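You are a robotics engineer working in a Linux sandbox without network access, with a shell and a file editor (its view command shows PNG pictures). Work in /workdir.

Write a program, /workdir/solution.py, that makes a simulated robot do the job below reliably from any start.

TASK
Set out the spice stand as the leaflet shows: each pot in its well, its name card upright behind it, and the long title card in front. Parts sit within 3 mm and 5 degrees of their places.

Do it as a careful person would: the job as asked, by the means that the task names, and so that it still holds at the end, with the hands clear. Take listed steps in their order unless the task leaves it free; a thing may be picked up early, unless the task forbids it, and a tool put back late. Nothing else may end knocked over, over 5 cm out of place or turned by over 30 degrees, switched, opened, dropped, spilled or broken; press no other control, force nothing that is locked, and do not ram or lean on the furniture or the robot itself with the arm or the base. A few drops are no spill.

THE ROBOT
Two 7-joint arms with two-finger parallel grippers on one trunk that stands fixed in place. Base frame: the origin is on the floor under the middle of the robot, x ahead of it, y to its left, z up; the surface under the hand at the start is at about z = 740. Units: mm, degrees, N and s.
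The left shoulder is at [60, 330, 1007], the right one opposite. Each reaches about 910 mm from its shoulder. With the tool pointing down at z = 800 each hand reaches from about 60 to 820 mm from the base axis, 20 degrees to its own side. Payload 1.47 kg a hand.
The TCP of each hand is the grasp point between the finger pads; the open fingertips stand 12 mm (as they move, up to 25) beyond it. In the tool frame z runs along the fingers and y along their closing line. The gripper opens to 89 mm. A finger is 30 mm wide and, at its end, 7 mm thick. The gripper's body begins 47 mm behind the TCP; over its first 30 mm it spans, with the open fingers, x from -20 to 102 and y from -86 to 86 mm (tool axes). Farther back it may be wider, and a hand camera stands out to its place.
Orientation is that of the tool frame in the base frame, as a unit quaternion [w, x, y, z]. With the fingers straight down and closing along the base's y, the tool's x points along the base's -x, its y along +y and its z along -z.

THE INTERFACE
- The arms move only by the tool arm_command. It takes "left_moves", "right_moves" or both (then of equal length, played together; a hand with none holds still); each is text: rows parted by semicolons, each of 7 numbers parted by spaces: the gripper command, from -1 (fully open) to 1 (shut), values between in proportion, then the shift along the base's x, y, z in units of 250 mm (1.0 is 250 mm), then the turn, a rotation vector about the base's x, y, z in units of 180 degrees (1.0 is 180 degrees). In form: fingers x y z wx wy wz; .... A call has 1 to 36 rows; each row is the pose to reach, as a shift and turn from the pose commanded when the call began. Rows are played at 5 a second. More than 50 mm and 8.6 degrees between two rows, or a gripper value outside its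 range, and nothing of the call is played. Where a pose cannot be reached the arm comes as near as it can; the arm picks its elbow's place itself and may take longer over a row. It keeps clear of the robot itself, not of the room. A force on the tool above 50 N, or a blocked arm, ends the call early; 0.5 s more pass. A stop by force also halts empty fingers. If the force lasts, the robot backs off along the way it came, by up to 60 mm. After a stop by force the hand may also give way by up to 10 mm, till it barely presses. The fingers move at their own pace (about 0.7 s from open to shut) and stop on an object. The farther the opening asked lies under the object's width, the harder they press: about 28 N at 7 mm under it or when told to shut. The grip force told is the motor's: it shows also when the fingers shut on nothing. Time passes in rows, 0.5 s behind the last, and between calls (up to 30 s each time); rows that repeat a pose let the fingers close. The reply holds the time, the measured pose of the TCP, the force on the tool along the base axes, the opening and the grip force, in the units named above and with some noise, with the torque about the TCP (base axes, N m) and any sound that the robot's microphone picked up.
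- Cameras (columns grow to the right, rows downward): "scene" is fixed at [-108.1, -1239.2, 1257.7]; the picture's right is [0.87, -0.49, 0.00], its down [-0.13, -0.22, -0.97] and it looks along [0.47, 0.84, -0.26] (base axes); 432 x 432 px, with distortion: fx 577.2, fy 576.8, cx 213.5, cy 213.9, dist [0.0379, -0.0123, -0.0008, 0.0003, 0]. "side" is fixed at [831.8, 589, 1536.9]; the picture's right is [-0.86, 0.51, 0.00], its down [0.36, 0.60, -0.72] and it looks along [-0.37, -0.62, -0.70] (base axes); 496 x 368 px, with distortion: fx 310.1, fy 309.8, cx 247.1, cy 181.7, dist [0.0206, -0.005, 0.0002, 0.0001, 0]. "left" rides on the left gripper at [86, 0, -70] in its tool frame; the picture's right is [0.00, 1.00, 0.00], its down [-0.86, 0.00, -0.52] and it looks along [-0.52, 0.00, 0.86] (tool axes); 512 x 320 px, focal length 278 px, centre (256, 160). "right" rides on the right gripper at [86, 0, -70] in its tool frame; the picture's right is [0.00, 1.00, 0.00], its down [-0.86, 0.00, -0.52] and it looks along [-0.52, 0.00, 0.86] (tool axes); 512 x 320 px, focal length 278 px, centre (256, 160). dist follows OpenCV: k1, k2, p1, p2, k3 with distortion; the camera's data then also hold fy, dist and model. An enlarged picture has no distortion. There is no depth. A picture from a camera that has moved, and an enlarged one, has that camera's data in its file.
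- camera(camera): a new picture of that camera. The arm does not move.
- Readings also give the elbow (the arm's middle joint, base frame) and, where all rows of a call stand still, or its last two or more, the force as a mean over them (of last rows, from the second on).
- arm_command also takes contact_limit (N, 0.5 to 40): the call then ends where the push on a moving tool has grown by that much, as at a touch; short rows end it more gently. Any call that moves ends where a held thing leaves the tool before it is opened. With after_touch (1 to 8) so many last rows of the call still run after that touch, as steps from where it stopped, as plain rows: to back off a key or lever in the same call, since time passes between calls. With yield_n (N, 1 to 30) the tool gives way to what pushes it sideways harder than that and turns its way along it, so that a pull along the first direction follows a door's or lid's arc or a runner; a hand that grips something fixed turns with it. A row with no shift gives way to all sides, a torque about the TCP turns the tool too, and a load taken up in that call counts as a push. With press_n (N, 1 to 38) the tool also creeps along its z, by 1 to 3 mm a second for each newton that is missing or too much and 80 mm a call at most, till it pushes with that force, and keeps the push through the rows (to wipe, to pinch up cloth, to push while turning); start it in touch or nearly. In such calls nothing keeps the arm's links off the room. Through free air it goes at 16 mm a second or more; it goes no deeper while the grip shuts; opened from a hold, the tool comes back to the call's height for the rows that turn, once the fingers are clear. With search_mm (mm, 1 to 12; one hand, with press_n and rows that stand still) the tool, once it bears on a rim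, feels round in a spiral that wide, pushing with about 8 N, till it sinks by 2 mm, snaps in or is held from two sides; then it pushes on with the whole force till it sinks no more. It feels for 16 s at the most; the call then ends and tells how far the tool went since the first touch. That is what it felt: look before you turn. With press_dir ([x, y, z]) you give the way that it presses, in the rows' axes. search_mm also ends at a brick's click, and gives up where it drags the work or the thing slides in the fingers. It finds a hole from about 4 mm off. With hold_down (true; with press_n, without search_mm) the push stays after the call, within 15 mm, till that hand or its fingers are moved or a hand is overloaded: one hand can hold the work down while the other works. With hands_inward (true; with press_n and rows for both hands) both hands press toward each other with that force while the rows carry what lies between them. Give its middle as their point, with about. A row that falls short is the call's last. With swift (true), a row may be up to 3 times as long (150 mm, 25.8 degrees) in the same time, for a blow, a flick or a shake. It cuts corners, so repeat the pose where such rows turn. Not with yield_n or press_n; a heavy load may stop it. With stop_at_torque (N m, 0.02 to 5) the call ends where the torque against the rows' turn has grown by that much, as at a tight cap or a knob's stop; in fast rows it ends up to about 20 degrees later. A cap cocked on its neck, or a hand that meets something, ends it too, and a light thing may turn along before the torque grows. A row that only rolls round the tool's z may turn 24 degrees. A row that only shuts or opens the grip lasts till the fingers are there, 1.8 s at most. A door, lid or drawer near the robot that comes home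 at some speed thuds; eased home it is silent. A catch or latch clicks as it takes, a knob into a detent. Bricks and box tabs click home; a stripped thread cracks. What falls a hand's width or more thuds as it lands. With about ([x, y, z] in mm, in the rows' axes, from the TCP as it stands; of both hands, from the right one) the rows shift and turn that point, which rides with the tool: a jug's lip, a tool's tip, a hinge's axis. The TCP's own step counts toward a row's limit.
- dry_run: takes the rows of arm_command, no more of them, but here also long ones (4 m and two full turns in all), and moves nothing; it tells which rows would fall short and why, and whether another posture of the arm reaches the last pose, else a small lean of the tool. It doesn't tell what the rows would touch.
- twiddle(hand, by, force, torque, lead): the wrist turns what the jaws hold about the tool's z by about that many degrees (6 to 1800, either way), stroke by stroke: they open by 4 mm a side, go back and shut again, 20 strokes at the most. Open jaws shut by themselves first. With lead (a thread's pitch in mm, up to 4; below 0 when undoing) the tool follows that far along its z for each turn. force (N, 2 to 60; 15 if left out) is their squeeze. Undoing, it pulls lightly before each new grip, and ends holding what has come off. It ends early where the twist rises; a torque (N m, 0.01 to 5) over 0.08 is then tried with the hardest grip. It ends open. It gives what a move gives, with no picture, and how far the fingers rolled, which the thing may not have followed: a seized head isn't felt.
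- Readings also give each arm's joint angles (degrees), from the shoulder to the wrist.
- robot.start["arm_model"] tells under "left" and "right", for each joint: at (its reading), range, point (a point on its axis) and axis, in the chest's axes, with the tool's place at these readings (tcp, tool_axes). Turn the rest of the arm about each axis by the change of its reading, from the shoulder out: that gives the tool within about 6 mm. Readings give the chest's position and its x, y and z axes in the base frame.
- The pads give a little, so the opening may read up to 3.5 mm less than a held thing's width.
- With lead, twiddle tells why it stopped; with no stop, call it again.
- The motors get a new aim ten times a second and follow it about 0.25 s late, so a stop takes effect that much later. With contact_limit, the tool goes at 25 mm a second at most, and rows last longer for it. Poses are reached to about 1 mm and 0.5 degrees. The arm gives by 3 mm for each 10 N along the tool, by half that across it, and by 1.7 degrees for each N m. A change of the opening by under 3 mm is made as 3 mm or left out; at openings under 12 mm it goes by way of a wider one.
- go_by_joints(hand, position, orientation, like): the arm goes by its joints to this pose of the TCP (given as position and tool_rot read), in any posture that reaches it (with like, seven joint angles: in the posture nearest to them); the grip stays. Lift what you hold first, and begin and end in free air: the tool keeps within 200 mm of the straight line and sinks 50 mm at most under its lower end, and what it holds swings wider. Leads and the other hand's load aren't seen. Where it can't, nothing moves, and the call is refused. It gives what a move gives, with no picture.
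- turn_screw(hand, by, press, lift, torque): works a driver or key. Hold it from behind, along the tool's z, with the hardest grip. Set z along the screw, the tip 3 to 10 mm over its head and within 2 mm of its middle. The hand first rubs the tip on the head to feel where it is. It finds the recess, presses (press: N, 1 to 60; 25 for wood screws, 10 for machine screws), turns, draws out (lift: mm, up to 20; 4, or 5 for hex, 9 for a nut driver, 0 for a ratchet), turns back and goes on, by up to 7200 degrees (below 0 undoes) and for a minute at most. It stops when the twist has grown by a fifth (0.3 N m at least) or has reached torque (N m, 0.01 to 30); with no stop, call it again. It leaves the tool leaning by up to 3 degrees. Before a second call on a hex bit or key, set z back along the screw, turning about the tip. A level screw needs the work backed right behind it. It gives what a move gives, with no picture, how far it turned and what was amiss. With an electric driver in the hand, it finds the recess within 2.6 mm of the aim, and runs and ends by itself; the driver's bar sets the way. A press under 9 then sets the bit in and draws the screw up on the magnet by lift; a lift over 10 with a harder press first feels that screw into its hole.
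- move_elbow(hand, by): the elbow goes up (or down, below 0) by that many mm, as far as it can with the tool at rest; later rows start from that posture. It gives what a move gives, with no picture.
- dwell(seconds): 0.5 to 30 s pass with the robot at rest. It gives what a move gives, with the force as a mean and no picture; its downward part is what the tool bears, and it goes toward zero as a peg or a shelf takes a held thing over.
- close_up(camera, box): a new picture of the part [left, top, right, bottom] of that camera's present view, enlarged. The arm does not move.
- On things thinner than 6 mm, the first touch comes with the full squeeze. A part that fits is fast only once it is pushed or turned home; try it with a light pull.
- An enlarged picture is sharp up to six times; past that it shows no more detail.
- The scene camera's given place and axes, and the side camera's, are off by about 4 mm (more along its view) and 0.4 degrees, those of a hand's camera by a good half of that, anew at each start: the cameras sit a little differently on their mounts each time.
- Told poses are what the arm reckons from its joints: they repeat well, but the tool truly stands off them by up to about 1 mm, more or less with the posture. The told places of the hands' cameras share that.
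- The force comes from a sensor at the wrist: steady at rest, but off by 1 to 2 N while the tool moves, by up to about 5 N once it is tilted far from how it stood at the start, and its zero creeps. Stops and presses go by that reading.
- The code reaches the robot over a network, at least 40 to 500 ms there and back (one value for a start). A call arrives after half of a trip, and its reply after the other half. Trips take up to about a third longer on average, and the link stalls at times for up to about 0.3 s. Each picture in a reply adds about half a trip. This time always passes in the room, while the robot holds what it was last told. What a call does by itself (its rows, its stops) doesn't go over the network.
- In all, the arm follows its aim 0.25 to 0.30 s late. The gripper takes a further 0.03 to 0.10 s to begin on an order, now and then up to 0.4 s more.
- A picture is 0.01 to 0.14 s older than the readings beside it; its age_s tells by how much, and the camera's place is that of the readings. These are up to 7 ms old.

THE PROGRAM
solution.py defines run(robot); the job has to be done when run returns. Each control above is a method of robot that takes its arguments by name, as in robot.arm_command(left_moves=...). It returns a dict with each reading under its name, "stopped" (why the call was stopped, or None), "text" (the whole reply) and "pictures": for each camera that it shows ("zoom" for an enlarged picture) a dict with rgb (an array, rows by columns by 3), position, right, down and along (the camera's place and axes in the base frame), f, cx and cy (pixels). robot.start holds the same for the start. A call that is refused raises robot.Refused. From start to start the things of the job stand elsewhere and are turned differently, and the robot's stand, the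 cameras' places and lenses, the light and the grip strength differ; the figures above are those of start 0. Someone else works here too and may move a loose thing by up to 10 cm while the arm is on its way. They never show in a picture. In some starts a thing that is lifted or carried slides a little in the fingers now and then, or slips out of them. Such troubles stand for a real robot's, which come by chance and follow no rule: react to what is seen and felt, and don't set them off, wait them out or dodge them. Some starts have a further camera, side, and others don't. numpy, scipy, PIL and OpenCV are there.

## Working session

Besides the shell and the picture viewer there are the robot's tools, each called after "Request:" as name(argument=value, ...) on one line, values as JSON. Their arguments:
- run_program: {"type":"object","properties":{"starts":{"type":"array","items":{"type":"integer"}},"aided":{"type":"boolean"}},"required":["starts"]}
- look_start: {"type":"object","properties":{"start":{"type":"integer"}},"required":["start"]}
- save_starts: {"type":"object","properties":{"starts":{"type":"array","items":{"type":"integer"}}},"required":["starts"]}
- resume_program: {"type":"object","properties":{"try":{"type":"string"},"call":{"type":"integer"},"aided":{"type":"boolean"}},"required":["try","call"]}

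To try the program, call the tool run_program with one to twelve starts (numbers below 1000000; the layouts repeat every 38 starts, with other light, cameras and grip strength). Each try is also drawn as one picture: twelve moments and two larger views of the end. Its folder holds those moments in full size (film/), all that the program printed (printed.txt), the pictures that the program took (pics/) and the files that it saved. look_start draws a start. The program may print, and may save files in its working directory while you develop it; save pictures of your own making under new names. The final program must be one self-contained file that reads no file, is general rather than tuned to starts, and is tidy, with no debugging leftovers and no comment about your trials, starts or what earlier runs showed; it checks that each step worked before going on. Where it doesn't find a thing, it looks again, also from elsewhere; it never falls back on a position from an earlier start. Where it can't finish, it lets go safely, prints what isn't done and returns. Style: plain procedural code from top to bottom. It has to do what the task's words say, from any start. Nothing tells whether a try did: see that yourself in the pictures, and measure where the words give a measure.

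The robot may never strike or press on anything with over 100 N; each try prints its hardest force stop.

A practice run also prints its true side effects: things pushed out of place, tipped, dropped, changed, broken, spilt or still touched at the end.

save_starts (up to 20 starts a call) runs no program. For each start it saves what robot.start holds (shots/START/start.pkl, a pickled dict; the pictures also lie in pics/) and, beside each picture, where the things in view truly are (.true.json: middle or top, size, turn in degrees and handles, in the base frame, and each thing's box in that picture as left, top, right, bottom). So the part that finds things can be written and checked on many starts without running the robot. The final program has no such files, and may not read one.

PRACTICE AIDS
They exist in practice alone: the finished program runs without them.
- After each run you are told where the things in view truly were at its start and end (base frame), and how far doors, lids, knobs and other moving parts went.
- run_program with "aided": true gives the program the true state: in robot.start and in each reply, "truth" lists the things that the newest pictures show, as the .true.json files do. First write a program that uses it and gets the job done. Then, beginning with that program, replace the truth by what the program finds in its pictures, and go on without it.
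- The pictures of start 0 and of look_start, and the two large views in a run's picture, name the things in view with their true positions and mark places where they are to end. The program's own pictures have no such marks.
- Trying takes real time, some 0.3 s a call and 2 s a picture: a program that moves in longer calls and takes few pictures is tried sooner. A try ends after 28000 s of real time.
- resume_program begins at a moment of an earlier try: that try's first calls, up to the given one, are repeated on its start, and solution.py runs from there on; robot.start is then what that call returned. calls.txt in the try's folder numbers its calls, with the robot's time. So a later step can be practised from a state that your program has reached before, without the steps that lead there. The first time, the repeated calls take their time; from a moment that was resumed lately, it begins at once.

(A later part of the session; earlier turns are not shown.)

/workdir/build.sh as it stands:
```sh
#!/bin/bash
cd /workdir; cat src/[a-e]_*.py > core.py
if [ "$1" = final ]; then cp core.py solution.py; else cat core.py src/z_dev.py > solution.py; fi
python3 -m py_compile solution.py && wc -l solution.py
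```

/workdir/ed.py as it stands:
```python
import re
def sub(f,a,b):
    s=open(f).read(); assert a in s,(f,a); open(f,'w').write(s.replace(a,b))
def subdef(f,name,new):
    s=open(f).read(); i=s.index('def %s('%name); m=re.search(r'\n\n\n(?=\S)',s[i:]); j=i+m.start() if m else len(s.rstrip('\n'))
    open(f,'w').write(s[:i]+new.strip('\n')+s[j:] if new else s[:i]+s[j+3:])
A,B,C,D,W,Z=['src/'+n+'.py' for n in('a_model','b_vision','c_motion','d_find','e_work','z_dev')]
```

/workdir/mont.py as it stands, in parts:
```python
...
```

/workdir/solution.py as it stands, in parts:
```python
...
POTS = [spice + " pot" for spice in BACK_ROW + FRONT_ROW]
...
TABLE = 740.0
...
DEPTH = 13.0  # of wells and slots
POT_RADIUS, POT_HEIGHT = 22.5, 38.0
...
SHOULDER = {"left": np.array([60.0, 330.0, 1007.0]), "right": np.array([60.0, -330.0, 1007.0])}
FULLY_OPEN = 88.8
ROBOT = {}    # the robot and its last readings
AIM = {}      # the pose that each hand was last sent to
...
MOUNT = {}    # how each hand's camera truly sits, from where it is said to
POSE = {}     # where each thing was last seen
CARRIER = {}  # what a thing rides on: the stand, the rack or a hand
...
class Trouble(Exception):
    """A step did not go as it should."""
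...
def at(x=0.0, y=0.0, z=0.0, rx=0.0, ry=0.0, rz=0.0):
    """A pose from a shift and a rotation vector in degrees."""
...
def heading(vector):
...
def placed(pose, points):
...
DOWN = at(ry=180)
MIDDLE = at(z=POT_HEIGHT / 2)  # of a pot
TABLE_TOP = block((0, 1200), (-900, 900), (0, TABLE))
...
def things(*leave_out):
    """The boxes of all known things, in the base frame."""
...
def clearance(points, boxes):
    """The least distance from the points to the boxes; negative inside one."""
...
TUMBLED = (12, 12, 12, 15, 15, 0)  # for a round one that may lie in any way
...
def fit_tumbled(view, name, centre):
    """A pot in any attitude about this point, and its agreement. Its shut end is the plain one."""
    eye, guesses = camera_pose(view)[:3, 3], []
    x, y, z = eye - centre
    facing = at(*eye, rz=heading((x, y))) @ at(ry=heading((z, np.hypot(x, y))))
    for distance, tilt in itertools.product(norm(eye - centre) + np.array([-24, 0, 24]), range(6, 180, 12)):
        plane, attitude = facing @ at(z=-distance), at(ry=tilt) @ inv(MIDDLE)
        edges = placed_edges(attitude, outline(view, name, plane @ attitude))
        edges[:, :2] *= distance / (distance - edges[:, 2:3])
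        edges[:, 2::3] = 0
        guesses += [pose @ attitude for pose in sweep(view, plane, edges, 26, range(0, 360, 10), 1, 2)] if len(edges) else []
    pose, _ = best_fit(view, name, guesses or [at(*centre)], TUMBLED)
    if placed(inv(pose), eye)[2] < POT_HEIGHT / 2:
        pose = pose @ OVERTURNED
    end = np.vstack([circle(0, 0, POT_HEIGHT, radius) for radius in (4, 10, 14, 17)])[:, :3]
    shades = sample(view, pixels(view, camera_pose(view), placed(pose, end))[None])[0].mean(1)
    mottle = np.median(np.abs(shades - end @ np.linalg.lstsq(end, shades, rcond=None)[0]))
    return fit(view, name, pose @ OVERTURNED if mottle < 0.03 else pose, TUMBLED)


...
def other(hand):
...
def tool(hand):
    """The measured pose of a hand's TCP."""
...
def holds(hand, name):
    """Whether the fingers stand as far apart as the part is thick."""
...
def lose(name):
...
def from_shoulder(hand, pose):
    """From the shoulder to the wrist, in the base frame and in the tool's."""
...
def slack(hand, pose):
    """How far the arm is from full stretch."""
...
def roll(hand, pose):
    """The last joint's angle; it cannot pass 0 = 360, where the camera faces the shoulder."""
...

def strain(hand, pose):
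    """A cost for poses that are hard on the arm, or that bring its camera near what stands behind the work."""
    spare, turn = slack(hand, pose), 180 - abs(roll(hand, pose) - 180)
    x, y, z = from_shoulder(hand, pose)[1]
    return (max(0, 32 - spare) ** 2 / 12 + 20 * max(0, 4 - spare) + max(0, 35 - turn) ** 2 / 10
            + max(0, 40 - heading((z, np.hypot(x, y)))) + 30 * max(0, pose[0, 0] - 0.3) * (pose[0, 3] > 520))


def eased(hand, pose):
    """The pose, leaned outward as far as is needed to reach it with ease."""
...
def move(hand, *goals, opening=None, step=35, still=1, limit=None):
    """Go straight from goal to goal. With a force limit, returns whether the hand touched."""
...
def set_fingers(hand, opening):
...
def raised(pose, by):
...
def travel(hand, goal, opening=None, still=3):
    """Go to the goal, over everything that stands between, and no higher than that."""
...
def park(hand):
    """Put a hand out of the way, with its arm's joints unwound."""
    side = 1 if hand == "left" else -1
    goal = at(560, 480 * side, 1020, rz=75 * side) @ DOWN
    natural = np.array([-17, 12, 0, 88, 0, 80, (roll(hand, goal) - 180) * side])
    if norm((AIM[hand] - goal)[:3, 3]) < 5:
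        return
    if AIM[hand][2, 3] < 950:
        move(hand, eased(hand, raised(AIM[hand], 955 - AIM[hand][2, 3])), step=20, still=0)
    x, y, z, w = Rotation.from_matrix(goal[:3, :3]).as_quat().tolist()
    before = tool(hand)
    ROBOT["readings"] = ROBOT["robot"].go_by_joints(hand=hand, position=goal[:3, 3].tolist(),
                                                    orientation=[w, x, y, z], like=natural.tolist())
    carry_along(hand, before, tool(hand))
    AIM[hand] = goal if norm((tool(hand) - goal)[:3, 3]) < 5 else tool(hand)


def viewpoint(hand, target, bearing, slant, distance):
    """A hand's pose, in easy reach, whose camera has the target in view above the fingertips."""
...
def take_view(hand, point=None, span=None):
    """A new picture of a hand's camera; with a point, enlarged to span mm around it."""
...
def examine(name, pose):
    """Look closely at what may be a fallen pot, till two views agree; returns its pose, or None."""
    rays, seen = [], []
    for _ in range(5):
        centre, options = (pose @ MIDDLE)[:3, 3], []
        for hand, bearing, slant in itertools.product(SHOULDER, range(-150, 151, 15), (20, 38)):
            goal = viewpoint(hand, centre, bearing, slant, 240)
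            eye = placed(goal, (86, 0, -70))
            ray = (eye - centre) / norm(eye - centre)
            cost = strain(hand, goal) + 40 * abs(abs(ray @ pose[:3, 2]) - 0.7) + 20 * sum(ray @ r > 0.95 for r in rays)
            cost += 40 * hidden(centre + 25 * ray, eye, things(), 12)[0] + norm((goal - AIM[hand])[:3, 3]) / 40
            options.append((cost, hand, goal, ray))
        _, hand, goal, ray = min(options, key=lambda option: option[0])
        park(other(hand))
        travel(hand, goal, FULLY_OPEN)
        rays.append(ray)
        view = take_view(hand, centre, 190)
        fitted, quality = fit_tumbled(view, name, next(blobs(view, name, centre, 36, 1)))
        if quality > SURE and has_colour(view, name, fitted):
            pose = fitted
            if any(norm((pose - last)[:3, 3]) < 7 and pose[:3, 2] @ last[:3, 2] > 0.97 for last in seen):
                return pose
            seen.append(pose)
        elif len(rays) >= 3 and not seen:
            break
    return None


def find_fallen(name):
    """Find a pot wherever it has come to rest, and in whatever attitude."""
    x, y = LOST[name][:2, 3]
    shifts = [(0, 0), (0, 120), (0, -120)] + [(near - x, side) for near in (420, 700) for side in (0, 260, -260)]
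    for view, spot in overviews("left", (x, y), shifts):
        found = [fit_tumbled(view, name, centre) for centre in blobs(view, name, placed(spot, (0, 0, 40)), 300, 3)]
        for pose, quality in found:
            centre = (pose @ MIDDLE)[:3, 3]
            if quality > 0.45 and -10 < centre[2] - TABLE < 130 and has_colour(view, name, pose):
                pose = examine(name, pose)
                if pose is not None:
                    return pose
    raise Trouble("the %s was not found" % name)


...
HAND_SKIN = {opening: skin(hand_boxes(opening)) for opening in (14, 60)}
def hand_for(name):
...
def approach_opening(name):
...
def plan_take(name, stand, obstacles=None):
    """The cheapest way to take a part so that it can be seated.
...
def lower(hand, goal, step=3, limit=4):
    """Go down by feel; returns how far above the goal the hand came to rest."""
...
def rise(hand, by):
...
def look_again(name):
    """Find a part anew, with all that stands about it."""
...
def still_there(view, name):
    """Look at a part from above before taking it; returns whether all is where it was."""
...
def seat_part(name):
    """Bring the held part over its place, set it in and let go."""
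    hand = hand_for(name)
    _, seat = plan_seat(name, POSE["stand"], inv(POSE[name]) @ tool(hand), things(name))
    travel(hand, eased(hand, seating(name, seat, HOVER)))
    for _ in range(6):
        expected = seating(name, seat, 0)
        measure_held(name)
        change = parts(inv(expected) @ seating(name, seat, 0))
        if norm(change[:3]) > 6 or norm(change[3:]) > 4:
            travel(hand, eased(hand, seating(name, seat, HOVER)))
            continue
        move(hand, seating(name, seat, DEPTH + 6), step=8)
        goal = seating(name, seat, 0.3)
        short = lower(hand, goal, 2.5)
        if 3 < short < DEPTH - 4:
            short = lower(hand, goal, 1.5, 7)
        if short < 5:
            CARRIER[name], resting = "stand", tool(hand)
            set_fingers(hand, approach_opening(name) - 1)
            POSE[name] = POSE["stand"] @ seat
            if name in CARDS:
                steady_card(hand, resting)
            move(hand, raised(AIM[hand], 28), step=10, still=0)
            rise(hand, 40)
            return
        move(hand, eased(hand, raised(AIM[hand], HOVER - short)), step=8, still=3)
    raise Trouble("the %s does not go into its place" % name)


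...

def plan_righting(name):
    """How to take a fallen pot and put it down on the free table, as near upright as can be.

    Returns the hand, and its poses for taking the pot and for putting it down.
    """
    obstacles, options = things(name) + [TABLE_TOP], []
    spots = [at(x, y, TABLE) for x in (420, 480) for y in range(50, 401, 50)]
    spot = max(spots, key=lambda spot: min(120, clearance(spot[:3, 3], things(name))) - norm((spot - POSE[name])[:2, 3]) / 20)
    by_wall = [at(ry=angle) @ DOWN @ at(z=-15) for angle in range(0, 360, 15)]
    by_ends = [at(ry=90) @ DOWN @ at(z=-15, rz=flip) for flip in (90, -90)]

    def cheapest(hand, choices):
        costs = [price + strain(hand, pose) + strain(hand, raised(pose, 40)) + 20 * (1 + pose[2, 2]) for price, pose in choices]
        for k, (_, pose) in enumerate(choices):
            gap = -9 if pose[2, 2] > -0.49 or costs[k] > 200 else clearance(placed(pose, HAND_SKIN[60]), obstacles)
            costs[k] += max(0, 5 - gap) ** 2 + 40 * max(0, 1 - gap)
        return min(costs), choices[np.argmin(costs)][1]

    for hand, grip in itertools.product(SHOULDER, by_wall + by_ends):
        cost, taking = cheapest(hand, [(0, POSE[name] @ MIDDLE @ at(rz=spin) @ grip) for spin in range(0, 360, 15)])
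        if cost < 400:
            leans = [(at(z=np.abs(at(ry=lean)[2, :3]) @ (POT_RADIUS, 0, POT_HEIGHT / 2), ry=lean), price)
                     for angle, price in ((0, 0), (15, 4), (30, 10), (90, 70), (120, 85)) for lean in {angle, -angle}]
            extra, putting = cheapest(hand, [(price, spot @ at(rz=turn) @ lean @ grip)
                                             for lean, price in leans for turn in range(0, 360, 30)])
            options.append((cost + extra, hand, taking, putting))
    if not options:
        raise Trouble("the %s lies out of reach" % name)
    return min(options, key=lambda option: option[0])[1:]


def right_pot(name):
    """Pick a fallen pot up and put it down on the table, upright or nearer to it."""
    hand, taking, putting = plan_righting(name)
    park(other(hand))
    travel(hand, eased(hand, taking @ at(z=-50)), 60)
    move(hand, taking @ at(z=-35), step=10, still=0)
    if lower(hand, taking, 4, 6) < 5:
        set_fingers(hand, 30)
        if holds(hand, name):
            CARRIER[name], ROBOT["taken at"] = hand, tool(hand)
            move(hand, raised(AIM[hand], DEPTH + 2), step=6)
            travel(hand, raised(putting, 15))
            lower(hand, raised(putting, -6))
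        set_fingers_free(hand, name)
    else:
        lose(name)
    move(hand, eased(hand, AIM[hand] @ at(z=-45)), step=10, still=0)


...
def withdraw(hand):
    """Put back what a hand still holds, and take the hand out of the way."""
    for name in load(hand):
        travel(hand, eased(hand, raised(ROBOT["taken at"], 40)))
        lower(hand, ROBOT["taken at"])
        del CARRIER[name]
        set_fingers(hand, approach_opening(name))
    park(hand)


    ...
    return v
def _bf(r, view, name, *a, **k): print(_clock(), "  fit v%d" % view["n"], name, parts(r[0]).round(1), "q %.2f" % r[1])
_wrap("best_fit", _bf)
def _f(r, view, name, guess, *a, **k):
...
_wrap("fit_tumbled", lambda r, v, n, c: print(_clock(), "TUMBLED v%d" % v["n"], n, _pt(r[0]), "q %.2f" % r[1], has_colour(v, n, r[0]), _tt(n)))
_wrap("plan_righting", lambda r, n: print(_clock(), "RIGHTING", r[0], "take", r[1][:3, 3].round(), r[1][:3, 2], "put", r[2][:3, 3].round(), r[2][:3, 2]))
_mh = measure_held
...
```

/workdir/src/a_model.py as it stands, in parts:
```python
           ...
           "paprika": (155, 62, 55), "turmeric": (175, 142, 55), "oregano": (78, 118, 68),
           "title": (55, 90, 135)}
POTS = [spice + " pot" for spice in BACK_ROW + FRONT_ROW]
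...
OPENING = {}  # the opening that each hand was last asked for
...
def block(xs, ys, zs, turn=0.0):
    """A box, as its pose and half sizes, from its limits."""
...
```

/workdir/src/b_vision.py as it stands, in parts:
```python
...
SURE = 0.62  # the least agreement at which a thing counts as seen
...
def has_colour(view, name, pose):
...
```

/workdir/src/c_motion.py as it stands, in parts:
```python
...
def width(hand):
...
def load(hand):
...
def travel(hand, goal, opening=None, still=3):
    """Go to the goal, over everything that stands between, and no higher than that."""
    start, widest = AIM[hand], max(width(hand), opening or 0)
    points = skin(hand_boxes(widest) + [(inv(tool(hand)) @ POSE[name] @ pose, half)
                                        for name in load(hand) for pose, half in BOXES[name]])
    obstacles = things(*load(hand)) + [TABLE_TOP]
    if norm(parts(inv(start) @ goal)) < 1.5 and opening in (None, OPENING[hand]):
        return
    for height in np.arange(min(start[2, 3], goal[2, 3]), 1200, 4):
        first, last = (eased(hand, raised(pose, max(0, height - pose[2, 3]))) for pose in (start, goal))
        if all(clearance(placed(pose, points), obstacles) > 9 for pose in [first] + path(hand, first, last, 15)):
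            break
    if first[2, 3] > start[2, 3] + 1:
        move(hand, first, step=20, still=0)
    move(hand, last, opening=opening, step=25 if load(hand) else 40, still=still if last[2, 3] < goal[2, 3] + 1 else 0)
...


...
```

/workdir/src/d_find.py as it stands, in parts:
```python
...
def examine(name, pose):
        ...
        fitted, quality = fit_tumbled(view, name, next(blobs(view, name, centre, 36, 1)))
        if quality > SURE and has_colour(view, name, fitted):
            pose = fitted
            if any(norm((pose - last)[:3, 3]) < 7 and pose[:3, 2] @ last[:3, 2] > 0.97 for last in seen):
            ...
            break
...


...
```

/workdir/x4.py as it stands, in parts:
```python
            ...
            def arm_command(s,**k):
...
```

View /workdir/runs/029_start1/film.png

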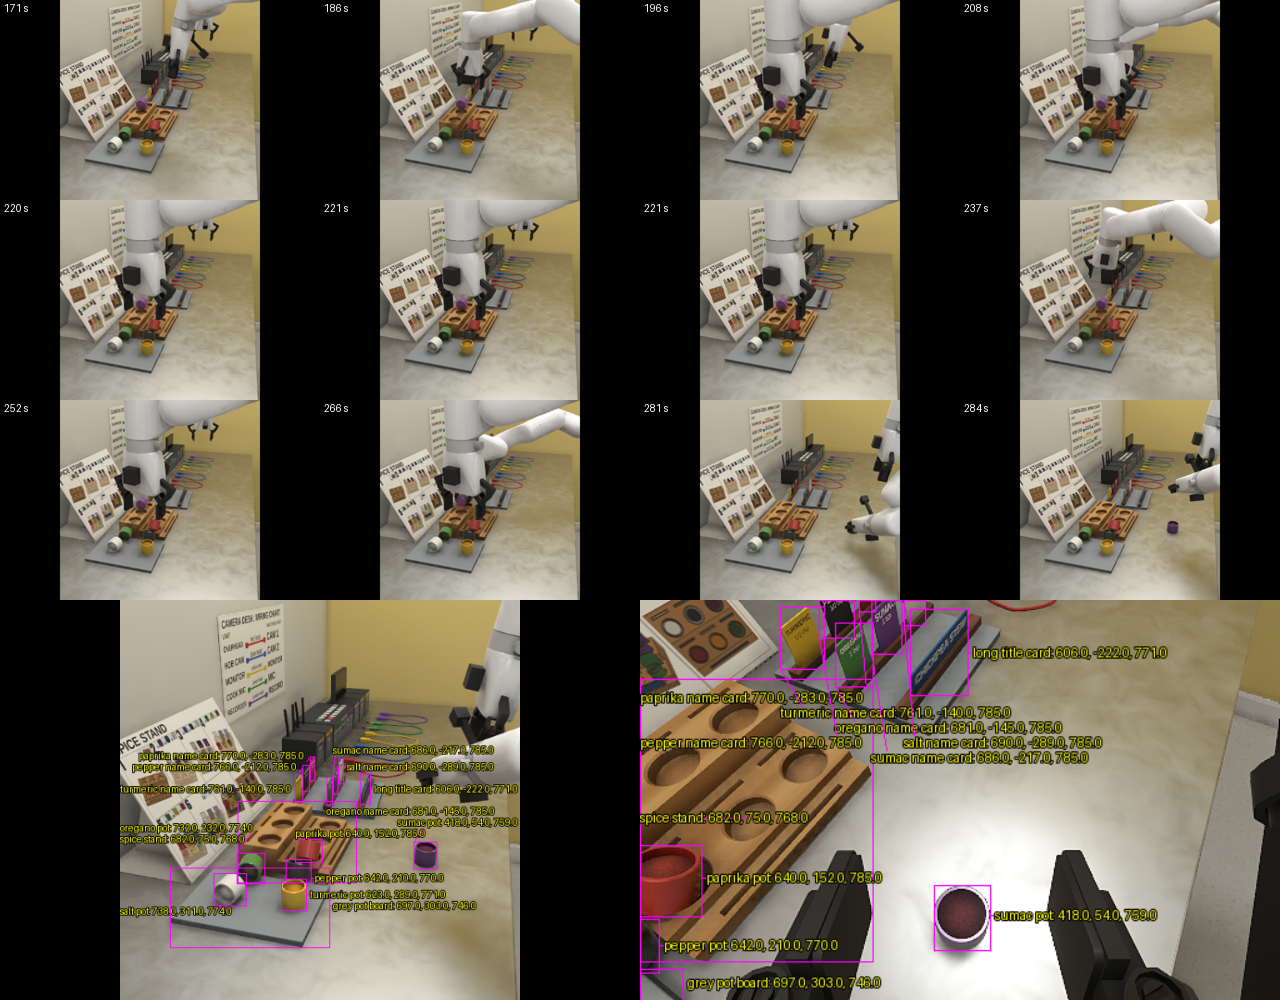

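```bash
cd /workdir && cat > e14.py <<'E'
from ed import *
sub(B,"norm(eye - centre) + np.array([-24, 0, 24])","norm(eye - centre) + np.arange(-44, 45, 22)")
sub(D,"placed(spot, (0, 0, 40)), 300, 3)","placed(spot, (0, 0, 48)), 300, 3)")
sub(D,'''        for hand, bearing, slant in itertools.product(SHOULDER, range(-150, 151, 15), (20, 38)):
            goal = viewpoint(hand, centre, bearing, slant, 240)''','''        for bearing, slant in itertools.product(range(-150, 151, 15), (20, 38)):
            goal = viewpoint("left", centre, bearing, slant, 240)''')
sub(D,'''cost = strain(hand, goal) + 40 *''','''cost = strain("left", goal) + 40 *''')
sub(D,'''AIM[hand])[:3, 3]) / 40
            options.append((cost, hand, goal, ray))
        _, hand, goal, ray = min(options, key=lambda option: option[0])
        park(other(hand))
        travel(hand, goal, FULLY_OPEN)
        rays.append(ray)
        view = take_view(hand, centre, 190)''','''AIM["left"])[:3, 3]) / 40
            options.append((cost, goal, ray))
        _, goal, ray = min(options, key=lambda option: option[0])
        travel("left", goal, FULLY_OPEN)
        rays.append(ray)
        view = take_view("left", centre, 190)''')
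subdef(C,"strain",'''def strain(hand, pose):
    """A cost for poses that are hard on the arm, or that bring its camera near what stands behind the work."""
    spare, turn = slack(hand, pose), 180 - abs(roll(hand, pose) - 180)
    span, (x, y, z) = from_shoulder(hand, pose)
    cost = max(0, 32 - spare) ** 2 / 12 + 20 * max(0, 4 - spare)  # stretched out
    cost += max(0, 35 - turn) ** 2 / 10 + max(0, 40 - heading((z, np.hypot(x, y))))  # wrist near its ends
    cost += max(0, 250 - span[0]) / 2  # close to the trunk
    return cost + 30 * max(0, pose[0, 0] - 0.3) * (pose[0, 3] > 520)
''')
sub(C,'''    ROBOT["readings"] = ROBOT["robot"].go_by_joints(hand=hand, position=goal[:3, 3].tolist(),
                                                    orientation=[w, x, y, z], like=natural.tolist())
''','''    try:
        ROBOT["readings"] = ROBOT["robot"].go_by_joints(hand=hand, position=goal[:3, 3].tolist(),
                                                        orientation=[w, x, y, z], like=natural.tolist())
    except ROBOT["robot"].Refused:
        return travel(hand, goal)
''')
subdef(W,"plan_righting",'''def plan_righting(name):
    """The left hand's poses to take a fallen pot, and to put it on the free table as near upright as can be."""
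    obstacles, options = things(name), []
    spots = [at(x, y, TABLE) for x in (400, 440, 480) for y in range(150, 401, 50)]
    spot = max(spots, key=lambda spot: min(100, clearance(spot[:3, 3], obstacles)) - abs(spot[0, 3] - 480) / 4
               - norm((spot - POSE[name])[:2, 3]) / 20)
    by_wall = [at(ry=angle) @ DOWN @ at(z=-15) for angle in range(0, 360, 15)]
    by_ends = [at(ry=90) @ DOWN @ at(z=-15, rz=flip) for flip in (90, -90)]
    leans = [(price, at(z=np.abs(at(ry=lean)[2, :3]) @ (POT_RADIUS, 0, POT_HEIGHT / 2), ry=lean))
             for angle, price in ((0, 0), (15, 4), (30, 10), (90, 70), (120, 85)) for lean in {angle, -angle}]

    def cheapest(choices):
        costs = []
        for price, pose in choices:
            cost = price + strain("left", pose) + strain("left", raised(pose, 40)) + 20 * (1 + pose[2, 2])
            fair = pose[2, 2] < -0.49 and cost < 300
            gap = clearance(placed(pose, HAND_SKIN[60]), obstacles + [TABLE_TOP]) if fair else -20
            costs.append(cost + max(0, 5 - gap) ** 2 + 40 * max(0, 1 - gap))
        return min(costs), choices[np.argmin(costs)][1]

    for grip in by_wall + by_ends:
        cost, taking = cheapest([(0, POSE[name] @ MIDDLE @ at(rz=spin) @ grip) for spin in range(0, 360, 15)])
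        extra, putting = cheapest([(price, spot @ at(rz=turn) @ lean @ grip)
                                   for price, lean in leans for turn in range(0, 360, 30)])
        options.append((cost + extra, taking, putting))
    cost, taking, putting = min(options, key=lambda option: option[0])
    print("COST", cost)
    if cost > 700:
        raise Trouble("the %s lies out of reach" % name)
    return taking, putting
''')
subdef(W,"right_pot",'''def right_pot(name):
    """Pick a fallen pot up and put it down on the table, upright or nearer to it."""
    taking, putting = plan_righting(name)
    travel("left", eased("left", taking @ at(z=-50)), approach_opening(name))
    if grasp(name, taking):
        travel("left", raised(putting, 15))
        lower("left", raised(putting, -6))
        let_go(name)
    move("left", eased("left", AIM["left"] @ at(z=-45)), step=10, still=0)
    rise("left", 50)
    lose(name)
''')
subdef(W,"set_fingers_free","")
subdef(W,"take",'''def grasp(name, pose):
    """Go down to a part, grip it and lift it a little; returns whether the hand has it."""
    hand = hand_for(name)
    move(hand, eased(hand, pose @ at(z=-35) if name in POTS else raised(pose, 40)), step=15, still=0)
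    if lower(hand, pose, 5, 6) > 3:
        return False
    set_fingers(hand, 30 if name in POTS else 0)
    if not holds(hand, name):
        set_fingers(hand, approach_opening(name))
        return False
    POSE[name], CARRIER[name], ROBOT["taken at"] = tool(hand) @ inv(pose) @ POSE[name], hand, tool(hand)
    move(hand, raised(AIM[hand], DEPTH + 2), step=6)
    return True


def let_go(name):
    set_fingers(CARRIER.pop(name), approach_opening(name) - 1)


def take(name):
    """Pick a part up."""
    hand = hand_for(name)
    for _ in range(5):
        _, turn, grip = plan_take(name, POSE["stand"], things(name))
        travel(hand, eased(hand, raised(POSE[name] @ turn @ grip, 70)), approach_opening(name))
        if still_there(take_view(hand), name):
            POSE[name] = POSE[name] @ turn
            if grasp(name, POSE[name] @ grip):
                return
            POSE[name] = POSE[name] @ inv(turn)
            rise(hand, 70)
            look_again(name)
    raise Trouble("the %s could not be taken" % name)
''')
sub(W,'''            CARRIER[name], resting = "stand", tool(hand)
            set_fingers(hand, approach_opening(name) - 1)
            POSE[name] = POSE["stand"] @ seat
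''','''            resting = tool(hand)
            let_go(name)
            POSE[name], CARRIER[name] = POSE["stand"] @ seat, "stand"
''')
sub(W,'''        del CARRIER[name]
        set_fingers(hand, approach_opening(name))
    park(hand)''','''        let_go(name)
    park(hand)''')
sub(Z,'''r[0], "take", r[1][:3, 3].round(), r[1][:3, 2], "put", r[2][:3, 3].round(), r[2][:3, 2]))''','''"take", r[0][:3, 3].round(), r[0][:3, 2], "put", r[1][:3, 3].round(), r[1][:3, 2]))''')
sub(Z,'''def _bf(r, view, name, *a, **k): print(''','''def _bf(r, view, name, *a, **k):
  if a[1] is not TUMBLED: print(''')
E
python3 e14.py && ./build.sh && cat > mk6.sh <<'E'
python3 exp.py 024_start1 1 $1 dev; sed -i 's/^    POSE.update({k:np.array.*$//; s/^    MOUNT.update({k:np.array.*$//' solution.py
E
sh mk6.sh x6.py
```

```text
1416 solution.py
```

Request:
resume_program(try="025_start1", call=77, aided=true)

```text
start 1: the program ran to its end; ended at 513 s after 131 calls; force stops 0; side effects: none; picture: runs/030_start1/film.png
truly, at the start (base frame, mm): spice stand middle [682.0, 75.0, 768.0], turned -91.0 degrees; paprika pot middle [698.0, 262.0, 771.0], turned -89.0 degrees; paprika name card middle [770.0, -283.0, 785.0], turned -86.0 degrees; turmeric pot middle [616.0, 342.0, 771.0], turned -89.0 degrees; turmeric name card middle [761.0, -140.0, 785.0], turned -86.0 degrees; oregano pot middle [781.0, 257.0, 771.0], turned -99.0 degrees; oregano name card middle [681.0, -145.0, 785.0], turned -86.0 degrees; salt pot middle [696.0, 344.0, 771.0], turned -89.0 degrees; salt name card middle [690.0, -289.0, 785.0], turned -86.0 degrees; pepper pot middle [618.0, 261.0, 771.0], turned -89.0 degrees; pepper name card middle [766.0, -212.0, 785.0], turned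 -86.0 degrees; sumac pot middle [776.0, 345.0, 771.0], turned -89.0 degrees; sumac name card middle [686.0, -217.0, 785.0], turned -86.0 degrees; long title card middle [606.0, -222.0, 771.0], turned -86.0 degrees; blue lead middle [606.0, -610.0, 743.0]; red lead middle [606.0, -460.0, 743.0]
truly, at the end (base frame, mm): spice stand middle [682.0, 75.0, 768.0], turned -91.0 degrees; paprika pot middle [480.0, 302.0, 759.0], turned -48.0 degrees; paprika name card middle [770.0, -283.0, 785.0], turned -86.0 degrees; turmeric pot middle [623.0, 289.0, 771.0], turned -90.0 degrees; turmeric name card middle [761.0, -140.0, 785.0], turned -86.0 degrees; oregano pot middle [732.0, 232.0, 774.0], turned -166.0 degrees; oregano name card middle [681.0, -145.0, 785.0], turned -86.0 degrees; salt pot middle [640.0, 149.0, 783.0], turned 17.0 degrees; salt name card middle [690.0, -289.0, 785.0], turned -86.0 degrees; pepper pot middle [401.0, 401.0, 759.0], turned -129.0 degrees; pepper name card middle [766.0, -212.0, 785.0], turned -86.0 degrees; sumac pot middle [487.0, 165.0, 759.0], turned -154.0 degrees; sumac name card middle [686.0, -217.0, 785.0], turned -86.0 degrees; long title card middle [606.0, -222.0, 771.0], turned -86.0 degrees; red lead middle [606.0, -460.0, 743.0]; blue lead middle [606.0, -610.0, 743.0]
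COST 20.675802914556648
DONE sumac pot [489. 166. 740.] TRUE [487.0, 165.0, 759.0] 0
COST 6.684927471645861
DONE paprika pot [481. 304. 740.] TRUE [480.0, 302.0, 759.0] 0
COST 14.695659799008022
FAIL salt pot the left arm was stopped: it fell short
FAIL oregano pot the salt pot slipped out of the fingers
DONE turmeric pot [624. 290. 752.] TRUE [623.0, 289.0, 771.0] 0
COST 0.7651196658712611
DONE pepper pot [402. 402. 740.] TRUE [401.0, 401.0, 759.0] 0
```

Request:
resume_program(try="025_start6", call=69, aided=true)

```text
start 6: the program ran to its end; ended at 271 s after 38 calls; force stops 0; side effects: mp pot oregano is still touched; picture: runs/031_start6/film.png
truly, at the start (base frame, mm): spice stand middle [652.0, 60.0, 768.0], turned -84.0 degrees; paprika pot middle [676.0, 275.0, 771.0], turned -151.0 degrees; paprika name card middle [772.0, -286.0, 785.0], turned -90.0 degrees; turmeric pot middle [604.0, 344.0, 771.0], turned -84.0 degrees; turmeric name card middle [772.0, -142.0, 785.0], turned -90.0 degrees; oregano pot middle [782.0, 278.0, 771.0], turned -164.0 degrees; oregano name card middle [692.0, -142.0, 785.0], turned -90.0 degrees; salt pot middle [683.0, 352.0, 771.0], turned -84.0 degrees; salt name card middle [692.0, -286.0, 785.0], turned -90.0 degrees; pepper pot middle [612.0, 262.0, 771.0], turned -84.0 degrees; pepper name card middle [772.0, -214.0, 785.0], turned -90.0 degrees; sumac pot middle [751.0, 352.0, 771.0], turned 161.0 degrees; sumac name card middle [692.0, -214.0, 785.0], turned -90.0 degrees; long title card middle [612.0, -214.0, 771.0], turned -90.0 degrees; blue lead middle [606.0, -610.0, 743.0]; yellow lead middle [606.0, -760.0, 743.0]
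truly, at the end (base frame, mm): spice stand middle [652.0, 60.0, 768.0], turned -84.0 degrees; paprika pot middle [732.0, 207.0, 759.0], turned -26.0 degrees; paprika name card middle [772.0, -286.0, 785.0], turned -90.0 degrees; turmeric pot middle [600.0, 125.0, 784.0], turned -54.0 degrees; turmeric name card middle [772.0, -142.0, 785.0], turned -90.0 degrees; oregano pot middle [481.0, 250.0, 906.0], turned 93.0 degrees; oregano name card middle [692.0, -142.0, 785.0], turned -90.0 degrees; salt pot middle [704.0, 334.0, 775.0], turned -12.0 degrees; salt name card middle [692.0, -286.0, 785.0], turned -90.0 degrees; pepper pot middle [627.0, 205.0, 766.0], turned -86.0 degrees; pepper name card middle [772.0, -214.0, 785.0], turned -90.0 degrees; sumac pot middle [745.0, 304.0, 771.0], turned 152.0 degrees; sumac name card middle [692.0, -214.0, 785.0], turned -90.0 degrees; long title card middle [612.0, -214.0, 771.0], turned -90.0 degrees; red lead middle [606.0, -460.0, 743.0]; grey pot board middle [688.0, 311.0, 746.0], turned -84.0 degrees
COST 1.3584109970789648
FAIL oregano pot the left arm was stopped: it fell short
    r = f(*a, **k)
  File "solution.py", line 1336, in g
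    r = f(*a, **k)
  File "solution.py", line 576, in park
    move(hand, eased(hand, raised(AIM[hand], 955 - AIM[hand][2, 3])), step=20, still=0)
    ~~~~^^^^^^^^^^^^^^^^^^^^^^^^^^^^^^^^^^^^^^^^^^^^^^^^^^^^^^^^^^^^^^^^^^^^^^^^^^^^^^^
  File "solution.py", line 1336, in g
    r = f(*a, **k)
  File "solution.py", line 1336, in g
    r = f(*a, **k)
  File "solution.py", line 537, in move
    raise Trouble("the %s arm was stopped: %s" % (hand, stopped or "it fell short"))
<run_path>.Trouble: the left arm was stopped: it fell short
```

```bash
cd /workdir && grep -B7 -A3 "FAIL" runs/030_start1/log.txt | cut -c1-170 | head -24;  grep -B8 -A3 "FAIL" runs/031_start6/log.txt | cut -c1-170; grep TUMBLED runs/030_start1/log.txt | cut -c1-120
```

```text
 387.9   mv l [740. 324. 821.] e [-0.  -0.1  0.7] 0.3 sl 33 roll 261 w 59.5 F [ 0.  0. -0.] j [-159  -68  123]  
 390.6   mv l [739. 315. 788.] e [0.1 0.  0.2] 0.3 sl 37 roll 261 w 59.5 F [-0. -0.  0.] j [-157  -70  124]  
 390.6   lower short -0.2
 392.1   mv l [739. 315. 788.] e [0. 0. 0.] 0.0 sl 37 roll 261 w 44.4 F [-0. -0.  0.] j [-157  -70  124]  
 393.6   mv l [739. 315. 802.] e [ 0.3 -0.5  0.3] 0.1 sl 37 roll 261 w 44.4 F [-0. -0. -0.] j [-157  -69  123]  
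 395.4   mv l [739. 315. 831.] e [-0.2  0.1 -0.7] 0.2 sl 34 roll 261 w 44.4 F [-0. -0. -1.] j [-158  -67  122]  
 403.4   mv l [408. 411. 831.] e [-0.2 -1.3 -0.6] 1.1 sl 171 roll 44 w 44.4 F [-0.  0. -1.] j [-175  -41  138]  
FAIL salt pot the left arm was stopped: it fell short
 404.6 REGROUP None lost {'sumac pot': array([485., 158., 749.]), 'paprika pot': array([480., 301., 739.]), 'salt pot': array([738., 311., 755.])}  left joints allow a tu
 404.6   park right [ 560. -480. 1020.] [ -19.    9.    2.   98.   -0.   74. -121.] 
 406.7   mv l [409. 409. 955.] e [-0.1  0.5 -0.3] 0.1 sl 157 roll 59 w 44.4 F [-1. -0. -1.] j [-169  -30  129]  
--
 414.4   mv r [ 563.   75. 1025.] e [ 0.  -0.1 -0.2] 0.2 sl 61 roll 320 w 88.8 F [-0.  1. -0.] j [22 30 28]  
 414.4   fit v24 stand [682.8  75.1 740.   -0.   -0.  -90.4] q 0.93
 418.3   park right [ 560. -481. 1020.] [ -21.    9.    5.   98.   -1.   74. -121.] 
 422.1   mv l [ 619.  192. 1024.] e [0.6 0.5 0.6] 0.2 sl 128 roll 34 w 44.4 F [-0. -0. -1.] j [-118  -17  127]  
 422.1 TUMBLED v25 oregano pot [751. 241. 743.] tilt 94 q 0.63 True TRUE [732.0, 232.0, 774.0] 89
 422.1 TUMBLED v25 oregano pot [896.  -7. 768.] tilt 67 q 0.43 True TRUE [732.0, 232.0, 774.0] 89
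 422.1 TUMBLED v25 oregano pot [897.  91. 780.] tilt 68 q 0.45 True TRUE [732.0, 232.0, 774.0] 89
FAIL oregano pot the salt pot slipped out of the fingers
 428.6 REGROUP None lost {'sumac pot': array([485., 158., 749.]), 'paprika pot': array([480., 301., 739.]), 'salt pot': array([759., 253., 878.]), 'oregano pot': array([7
 428.6   park right [ 560. -480. 1020.] [ -21.    9.    5.   98.   -0.   74. -121.] 
 429.9   mv l [742. 245. 954.] e [-0.1  0.5  0.5] 0.0 sl 22 roll 37 w 88.8 F [ 0.  0. -0.] j [-154  -51  140]  
 243.0 RIGHTING take [721. 135. 829.] [ 0.24  0.09 -0.97] put [477. 248. 773.] [ 0.22  0.13 -0.97]
 256.9   mv l [709. 130. 877.] e [ 0.3 -0.3 -0. ] 0.1 sl 84 roll 41 w 60.3 F [-0.  0.  0.] j [ 5 40 20]  
 258.1   mv l [712. 132. 863.] e [ 0.4  0.3 -0.4] 0.1 sl 84 roll 41 w 60.3 F [-0.  0.  0.] j [ 5 41 20]  
 260.6   mv l [721. 135. 830.] e [-0.3  0.  -0.3] 0.2 sl 81 roll 41 w 60.3 F [ 0.  0. -0.] j [ 5 45 19]  
 260.6   lower short 0.4
 262.2   mv l [721. 135. 830.] e [0. 0. 0.] 0.0 sl 81 roll 41 w 44.4 F [-0.  1.  0.] j [ 5 45 19]  
 263.8   mv l [721. 135. 844.] e [0.  0.4 0.3] 0.1 sl 80 roll 41 w 44.4 F [-0.  0. -1.] j [ 5 44 19]  
 267.0   mv l [477. 248. 833.] e [-0.7  0.1 -0. ] 0.4 sl 341 roll 46 w 44.4 F [-0.  0. -1.] j [-7 -1 20]  
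FAIL oregano pot the left arm was stopped: it fell short
 268.9 REGROUP None lost {'oregano pot': array([725., 138., 796.])}  left joints allow a turn about the tool's z of: [70.0, -290.0] 
 268.9   park right [ 560. -480. 1020.] [ -19.    9.    3.   98.   -0.   74. -122.] 
36, in g
 229.4 TUMBLED v9 sumac pot [749.  39. 784.] tilt 15 q 0.49 True TRUE [734.0, 37.0, 818.0] 90
 229.4 TUMBLED v9 sumac pot [775.  40. 786.] tilt 135 q 0.68 False TRUE [734.0, 37.0, 818.0] 90
 229.4 TUMBLED v9 sumac pot [ 691. -206.  817.] tilt 125 q 0.45 False TRUE [734.0, 37.0, 818.0] 90
 236.8 TUMBLED v10 sumac pot [735.  36. 819.] tilt 90 q 0.87 True TRUE [734.0, 37.0, 818.0] 90
 243.7 TUMBLED v11 sumac pot [735.  37. 820.] tilt 90 q 0.85 True TRUE [734.0, 37.0, 818.0] 90
 278.5 TUMBLED v12 sumac pot [494. 165. 750.] tilt 0 q 0.94 True TRUE [487.0, 165.0, 759.0] 0
 278.5 TUMBLED v12 sumac pot [494. 165. 750.] tilt 0 q 0.95 True TRUE [487.0, 165.0, 759.0] 0
 278.5 TUMBLED v12 sumac pot [567. -79. 818.] tilt 62 q 0.42 False TRUE [487.0, 165.0, 759.0] 0
 284.4 TUMBLED v13 sumac pot [489. 165. 758.] tilt 0 q 0.96 True TRUE [487.0, 165.0, 759.0] 0
 288.1 TUMBLED v14 sumac pot [489. 166. 757.] tilt 0 q 0.96 True TRUE [487.0, 165.0, 759.0] 0
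 292.0 TUMBLED v15 paprika pot [644. 153. 780.] tilt 36 q 0.89 True TRUE [640.0, 152.0, 785.0] 38
 292.0 TUMBLED v15 paprika pot [643. 153. 780.] tilt 36 q 0.89 True TRUE [640.0, 152.0, 785.0] 38
 292.0 TUMBLED v15 paprika pot [942.   9. 765.] tilt 75 q 0.31 True TRUE [640.0, 152.0, 785.0] 38
 297.5 TUMBLED v16 paprika pot [642. 153. 783.] tilt 38 q 0.92 True TRUE [640.0, 152.0, 785.0] 38
 308.5 TUMBLED v17 paprika pot [641. 152. 784.] tilt 37 q 0.92 True TRUE [640.0, 152.0, 785.0] 38
 343.4 TUMBLED v18 paprika pot [489. 305. 745.] tilt 6 q 0.90 True TRUE [480.0, 302.0, 759.0] 0
 343.4 TUMBLED v18 paprika pot [709.  80. 784.] tilt 1 q 0.74 True TRUE [480.0, 302.0, 759.0] 0
 343.4 TUMBLED v18 paprika pot [657. 148. 761.] tilt 75 q 0.73 True TRUE [480.0, 302.0, 759.0] 0
 348.6 TUMBLED v19 paprika pot [482. 303. 757.] tilt 0 q 0.96 True TRUE [480.0, 302.0, 759.0] 0
 352.2 TUMBLED v20 paprika pot [481. 304. 757.] tilt 0 q 0.97 True TRUE [480.0, 302.0, 759.0] 0
 356.0 TUMBLED v21 salt pot [738. 312. 774.] tilt 83 q 0.68 True TRUE [738.0, 311.0, 774.0] 90
 356.0 TUMBLED v21 salt pot [833. 252. 758.] tilt 50 q 0.47 True TRUE [738.0, 311.0, 774.0] 90
 356.0 TUMBLED v21 salt pot [831. 137. 810.] tilt 43 q 0.46 True TRUE [738.0, 311.0, 774.0] 90
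 368.4 TUMBLED v22 salt pot [739. 310. 773.] tilt 92 q 0.72 True TRUE [738.0, 311.0, 774.0] 90
 376.4 TUMBLED v23 salt pot [739. 311. 773.] tilt 90 q 0.88 True TRUE [738.0, 311.0, 774.0] 90
 422.1 TUMBLED v25 oregano pot [751. 241. 743.] tilt 94 q 0.63 True TRUE [732.0, 232.0, 774.0] 89
 422.1 TUMBLED v25 oregano pot [896.  -7. 768.] tilt 67 q 0.43 True TRUE [732.0, 232.0, 774.0] 89
 422.1 TUMBLED v25 oregano pot [897.  91. 780.] tilt 68 q 0.45 True TRUE [732.0, 232.0, 774.0] 89
 441.3 TUMBLED v27 turmeric pot [628. 291. 764.] tilt 0 q 0.95 True TRUE [623.0, 289.0, 771.0] 0
 441.3 TUMBLED v27 turmeric pot [898.  15. 777.] tilt 144 q 0.62 False TRUE [623.0, 289.0, 771.0] 0
 441.3 TUMBLED v27 turmeric pot [739. 145. 782.] tilt 62 q 0.82 True TRUE [623.0, 289.0, 771.0] 0
 446.5 TUMBLED v28 turmeric pot [625. 290. 770.] tilt 0 q 0.95 True TRUE [623.0, 289.0, 771.0] 0
 450.0 TUMBLED v29 turmeric pot [624. 290. 770.] tilt 0 q 0.95 True TRUE [623.0, 289.0, 771.0] 0
 454.1 TUMBLED v30 pepper pot [650. 211. 760.] tilt 16 q 0.77 True TRUE [642.0, 210.0, 770.0] 20
 454.1 TUMBLED v30 pepper pot [696. 229. 779.] tilt 2 q 0.43 True TRUE [642.0, 210.0, 770.0] 20
 454.1 TUMBLED v30 pepper pot [773. 468. 801.] tilt 66 q 0.00 False TRUE [642.0, 210.0, 770.0] 20
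 467.2 TUMBLED v31 pepper pot [644. 209. 768.] tilt 19 q 0.79 True TRUE [642.0, 210.0, 770.0] 20
 471.4 TUMBLED v32 pepper pot [643. 210. 769.] tilt 20 q 0.83 True TRUE [642.0, 210.0, 770.0] 20
 504.3 TUMBLED v33 pepper pot [405. 406. 751.] tilt 0 q 0.87 True TRUE [401.0, 401.0, 759.0] 0
 504.3 TUMBLED v33 pepper pot [168. 379. 825.] tilt 127 q 0.41 True TRUE [401.0, 401.0, 759.0] 0
 504.3 TUMBLED v33 pepper pot [313. 662. 808.] tilt 63 q 0.00 False TRUE [401.0, 401.0, 759.0] 0
 509.4 TUMBLED v34 pepper pot [402. 402. 758.] tilt 0 q 0.94 True TRUE [401.0, 401.0, 759.0] 0
 512.9 TUMBLED v35 pepper pot [402. 402. 757.] tilt 0 q 0.95 True TRUE [401.0, 401.0, 759.0] 0
```

```bash
cd /workdir && tail -8 runs/031_start6/calls.txt | cut -c1-100; cat > x7.py <<'E'

def run(robot):
    ROBOT.update(robot=robot, readings=robot.start)
    for hand in SHOULDER:
        AIM[hand], OPENING[hand], MOUNT[hand] = tool(hand), 30, at()
    print(robot.start["text"][:900])
    g="0.32 0 0 %.3f 0 0 0"
    print(robot.dry_run(left_moves=";".join(g%(-0.04*k) for k in (1,2,3,4)))["text"][:500])
    r=robot.arm_command(left_moves=";".join(g%(-0.04*k) for k in (1,2,3,4,4,4))); print(r["left_position"],r["left_joint angles"],r["left_elbow"],r["stopped"],r["text"][:300])
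E
sh mk6.sh x7.py
```

```text
100 256.9 s arm_command
101 258.1 s arm_command
102 260.6 s arm_command
103 262.2 s arm_command
104 263.8 s arm_command
105 267.0 s arm_command
106 268.9 s arm_command
107 271.3 s arm_command
```

Request:
resume_program(try="031_start6", call=105)

```text
start 6: the program ran to its end; ended at 269 s after 2 calls; force stops 0; side effects: mp pot oregano is still touched; picture: runs/032_start6/film.png
truly, at the start (base frame, mm): spice stand middle [652.0, 60.0, 768.0], turned -84.0 degrees; paprika pot middle [676.0, 275.0, 771.0], turned -151.0 degrees; paprika name card middle [772.0, -286.0, 785.0], turned -90.0 degrees; turmeric pot middle [604.0, 344.0, 771.0], turned -84.0 degrees; turmeric name card middle [772.0, -142.0, 785.0], turned -90.0 degrees; oregano pot middle [782.0, 278.0, 771.0], turned -164.0 degrees; oregano name card middle [692.0, -142.0, 785.0], turned -90.0 degrees; salt pot middle [683.0, 352.0, 771.0], turned -84.0 degrees; salt name card middle [692.0, -286.0, 785.0], turned -90.0 degrees; pepper pot middle [612.0, 262.0, 771.0], turned -84.0 degrees; pepper name card middle [772.0, -214.0, 785.0], turned -90.0 degrees; sumac pot middle [751.0, 352.0, 771.0], turned 161.0 degrees; sumac name card middle [692.0, -214.0, 785.0], turned -90.0 degrees; long title card middle [612.0, -214.0, 771.0], turned -90.0 degrees; blue lead middle [606.0, -610.0, 743.0]; yellow lead middle [606.0, -760.0, 743.0]
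truly, at the end (base frame, mm): spice stand middle [652.0, 60.0, 768.0], turned -84.0 degrees; paprika pot middle [732.0, 207.0, 759.0], turned -26.0 degrees; paprika name card middle [772.0, -286.0, 785.0], turned -90.0 degrees; turmeric pot middle [600.0, 125.0, 784.0], turned -54.0 degrees; turmeric name card middle [772.0, -142.0, 785.0], turned -90.0 degrees; oregano pot middle [480.0, 250.0, 777.0], turned 95.0 degrees; oregano name card middle [692.0, -142.0, 785.0], turned -90.0 degrees; salt pot middle [704.0, 334.0, 775.0], turned -12.0 degrees; salt name card middle [692.0, -286.0, 785.0], turned -90.0 degrees; pepper pot middle [627.0, 205.0, 766.0], turned -86.0 degrees; pepper name card middle [772.0, -214.0, 785.0], turned -90.0 degrees; sumac pot middle [745.0, 304.0, 771.0], turned 152.0 degrees; sumac name card middle [692.0, -214.0, 785.0], turned -90.0 degrees; long title card middle [612.0, -214.0, 771.0], turned -90.0 degrees; grey pot board middle [688.0, 311.0, 746.0], turned -84.0 degrees; red lead middle [606.0, -460.0, 743.0]
clock: 267.0
left_position: [476.5, 248.6, 832.2]
left_tool_rot: [0.129, -0.259, 0.957, 0.032]
left_wrist_force: [-0.5, 0.0, -0.8]
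left_ft_torque: [0.01, -0.06, 0.0]
left_width: 44.4
left_grasp_force: 28.2
left_joint angles: [-7.3, -0.7, 20.3, 146.3, -24.1, 24.9, -115.6]
left_elbow: [107.9, 318.0, 1301.0]
right_position: [560.0, -480.2, 1020.1]
right_tool_rot: [-0.001, 0.607, 0.794, 0.0]
right_wrist_force: [0.0, 0.0, -0.3]
right_ft_torque: [0.01, 0.02, 0.0]
right_width: 88.8
right_grasp_force: 0.1
right_joint angles: [-19.4, 8.7, 2.9, 97.5, -0.5, 73.9, -121.5]
right_elbow: [152.1, -359.1, 1289.1]
left joints allow a turn about the tool's z of: [60.0, -290.0]
chest position: [0.1, -0.0, 1006.9]
chest axes: [[1.0, 0.0, 0.0], [0.0, 1.0, 0.0], [0.0, 0.0, 1.0]]
every row is in reach
[476.3, 247.7, 791.8] [-6.9, 6.8, 18.1, 145.9, -37.3, 19.8, -104.5] [146.2, 324.0, 1292.1] None clock: 269.2
left_position: [476.3, 247.7, 791.8]
left_tool_rot: [0.128, -0.258, 0.957, 0.033]
left_wrist_force: [-0.1, 0.1, -0.8]
left_mean force: [-0.09, 0.2, -0.88]
left_ft_torque: [-0.01, 0.0, -0.01]
left_width: 44.4
left_grasp_force: 27.6
left_joint angles: [-6.9, 6.8, 18.1, 145.9, -37.3, 19.8,
```

```bash
cd /workdir && cat > e15.py <<'E'
from ed import *
sub(A,'''"title": (55, 90, 135)}''','''"title": (55, 90, 135), "wood": (170, 125, 80)}''')
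subdef(C,"strain",'''def bend(hand, pose):
    """About how far the tool is bent off the forearm, with the elbow up."""
    x, y, z = span = from_shoulder(hand, pose)[0]
    droop = np.degrees(np.arccos(np.clip((norm(span) ** 2 + 34400) / (702 * norm(span)), -1, 1)))
    forearm = at(rz=heading((x, y))) @ at(ry=droop - heading((np.hypot(x, y), z)))
    return np.degrees(np.arccos(np.clip(forearm[:3, 0] @ pose[:3, 2], -1, 1)))


def strain(hand, pose):
    """A cost for poses that are hard on the arm, or that bring its camera near what stands behind the work."""
    spare, turn = slack(hand, pose), 180 - abs(roll(hand, pose) - 180)
    cost = max(0, 32 - spare) ** 2 / 12 + 20 * max(0, 4 - spare) + max(0, 35 - turn) ** 2 / 10
    cost += max(0, 50 - bend(hand, pose)) ** 2 / 10 + max(0, spare - 250) / 4
    return cost + 30 * max(0, pose[0, 0] - 0.3) * (pose[0, 3] > 520)
''')
sub(C,"        return travel(hand, goal)\n","        return move(hand, goal)\n")
sub(C,'''    start, widest = AIM[hand], max(width(hand), opening or 0)
''','''    if abs(ROBOT["readings"][hand + "_joint angles"][0]) > 100:
        park(hand)
    start, widest = AIM[hand], max(width(hand), opening or 0)
''')
sub(W,'''    spots = [at(x, y, TABLE) for x in (400, 440, 480) for y in range(150, 401, 50)]
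    spot = max(spots, key=lambda spot: min(100, clearance(spot[:3, 3], obstacles)) - abs(spot[0, 3] - 480) / 4
               - norm((spot - POSE[name])[:2, 3]) / 20)
''','''    spots = [at(x, POSE["stand"][1, 3] + y, TABLE) for x in range(400, 700, 30) for y in range(0, 421, 30)]
    spot = max(spots, key=lambda spot: min(70, clearance(spot[:3, 3], obstacles))
               - abs(norm(spot[:2, 3] - SHOULDER["left"][:2]) - 550) / 3 - norm((spot - POSE[name])[:2, 3]) / 30)
''')
sub(D,'''        if quality > SURE and has_colour(view, name, fitted):
''','''        if quality > SURE and has_colour(view, name, fitted) and clearance((fitted @ MIDDLE)[:3, 3], things()) > 0:
''')
E
python3 e15.py && ./build.sh && cat > t13.py <<'E'
from dv import *
import re
# bend model against measured joint 6, from the poses stored with views
for P,j in ((at(476.5,248.6,832.2)@np.block([[Rotation.from_quat([-0.259,0.957,0.032,0.129]).as_matrix(),np.zeros((3,1))],[np.zeros((1,3)),1]]),25),(at(560,480,1020,rz=75)@DOWN,74),(at(433,163,1074.5)@DOWN,80)):
    print(round(bend('left',P)),j,round(slack('left',P)))
lo=[]
for r in ('024_start1','024_start31','024_start36','024_start9','024_start11'):
    for f in sorted(glob.glob('runs/%s/v*.pkl'%r)):
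        d=pickle.load(open(f,'rb'))
        for h,T in d['tools'].items(): lo.append((round(bend(h,T)),round(slack(h,T)),r[4:],f[-7:-4],h))
print(sorted(lo)[:12]); print(sorted(lo,key=lambda x:-x[1])[:8])
E
python3 t13.py; sh mk6.sh x6.py
```

```text
1424 solution.py
42 25 342
93 74 133
94 80 191
[(40, 395, 'start1', '041', 'left'), (40, 395, 'start1', '042', 'left'), (40, 395, 'start1', '043', 'left'), (40, 395, 'start1', '044', 'left'), (41, 319, 'start1', '020', 'left'), (41, 319, 'start1', '021', 'left'), (41, 319, 'start1', '022', 'left'), (41, 319, 'start1', '023', 'left'), (41, 321, 'start9', '047', 'left'), (41, 321, 'start9', '048', 'left'), (41, 321, 'start9', '049', 'left'), (41, 321, 'start9', '050', 'left')]
[(50, 403, 'start1', '053', 'left'), (50, 403, 'start1', '054', 'left'), (50, 403, 'start1', '055', 'left'), (50, 403, 'start1', '056', 'left'), (40, 395, 'start1', '041', 'left'), (40, 395, 'start1', '042', 'left'), (40, 395, 'start1', '043', 'left'), (40, 395, 'start1', '044', 'left')]
```

```bash
cd /workdir && python3 - <<'E'
from ed import *
sub(C," + max(0, spare - 250) / 4\n","\n")
sub(W,'''+ 20 * (1 + pose[2, 2])
''','''+ 20 * (1 + pose[2, 2])
            cost += max(0, slack("left", pose) - 230) / 4
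''')
E
./build.sh; sh mk6.sh x6.py
```

```text
1425 solution.py
```

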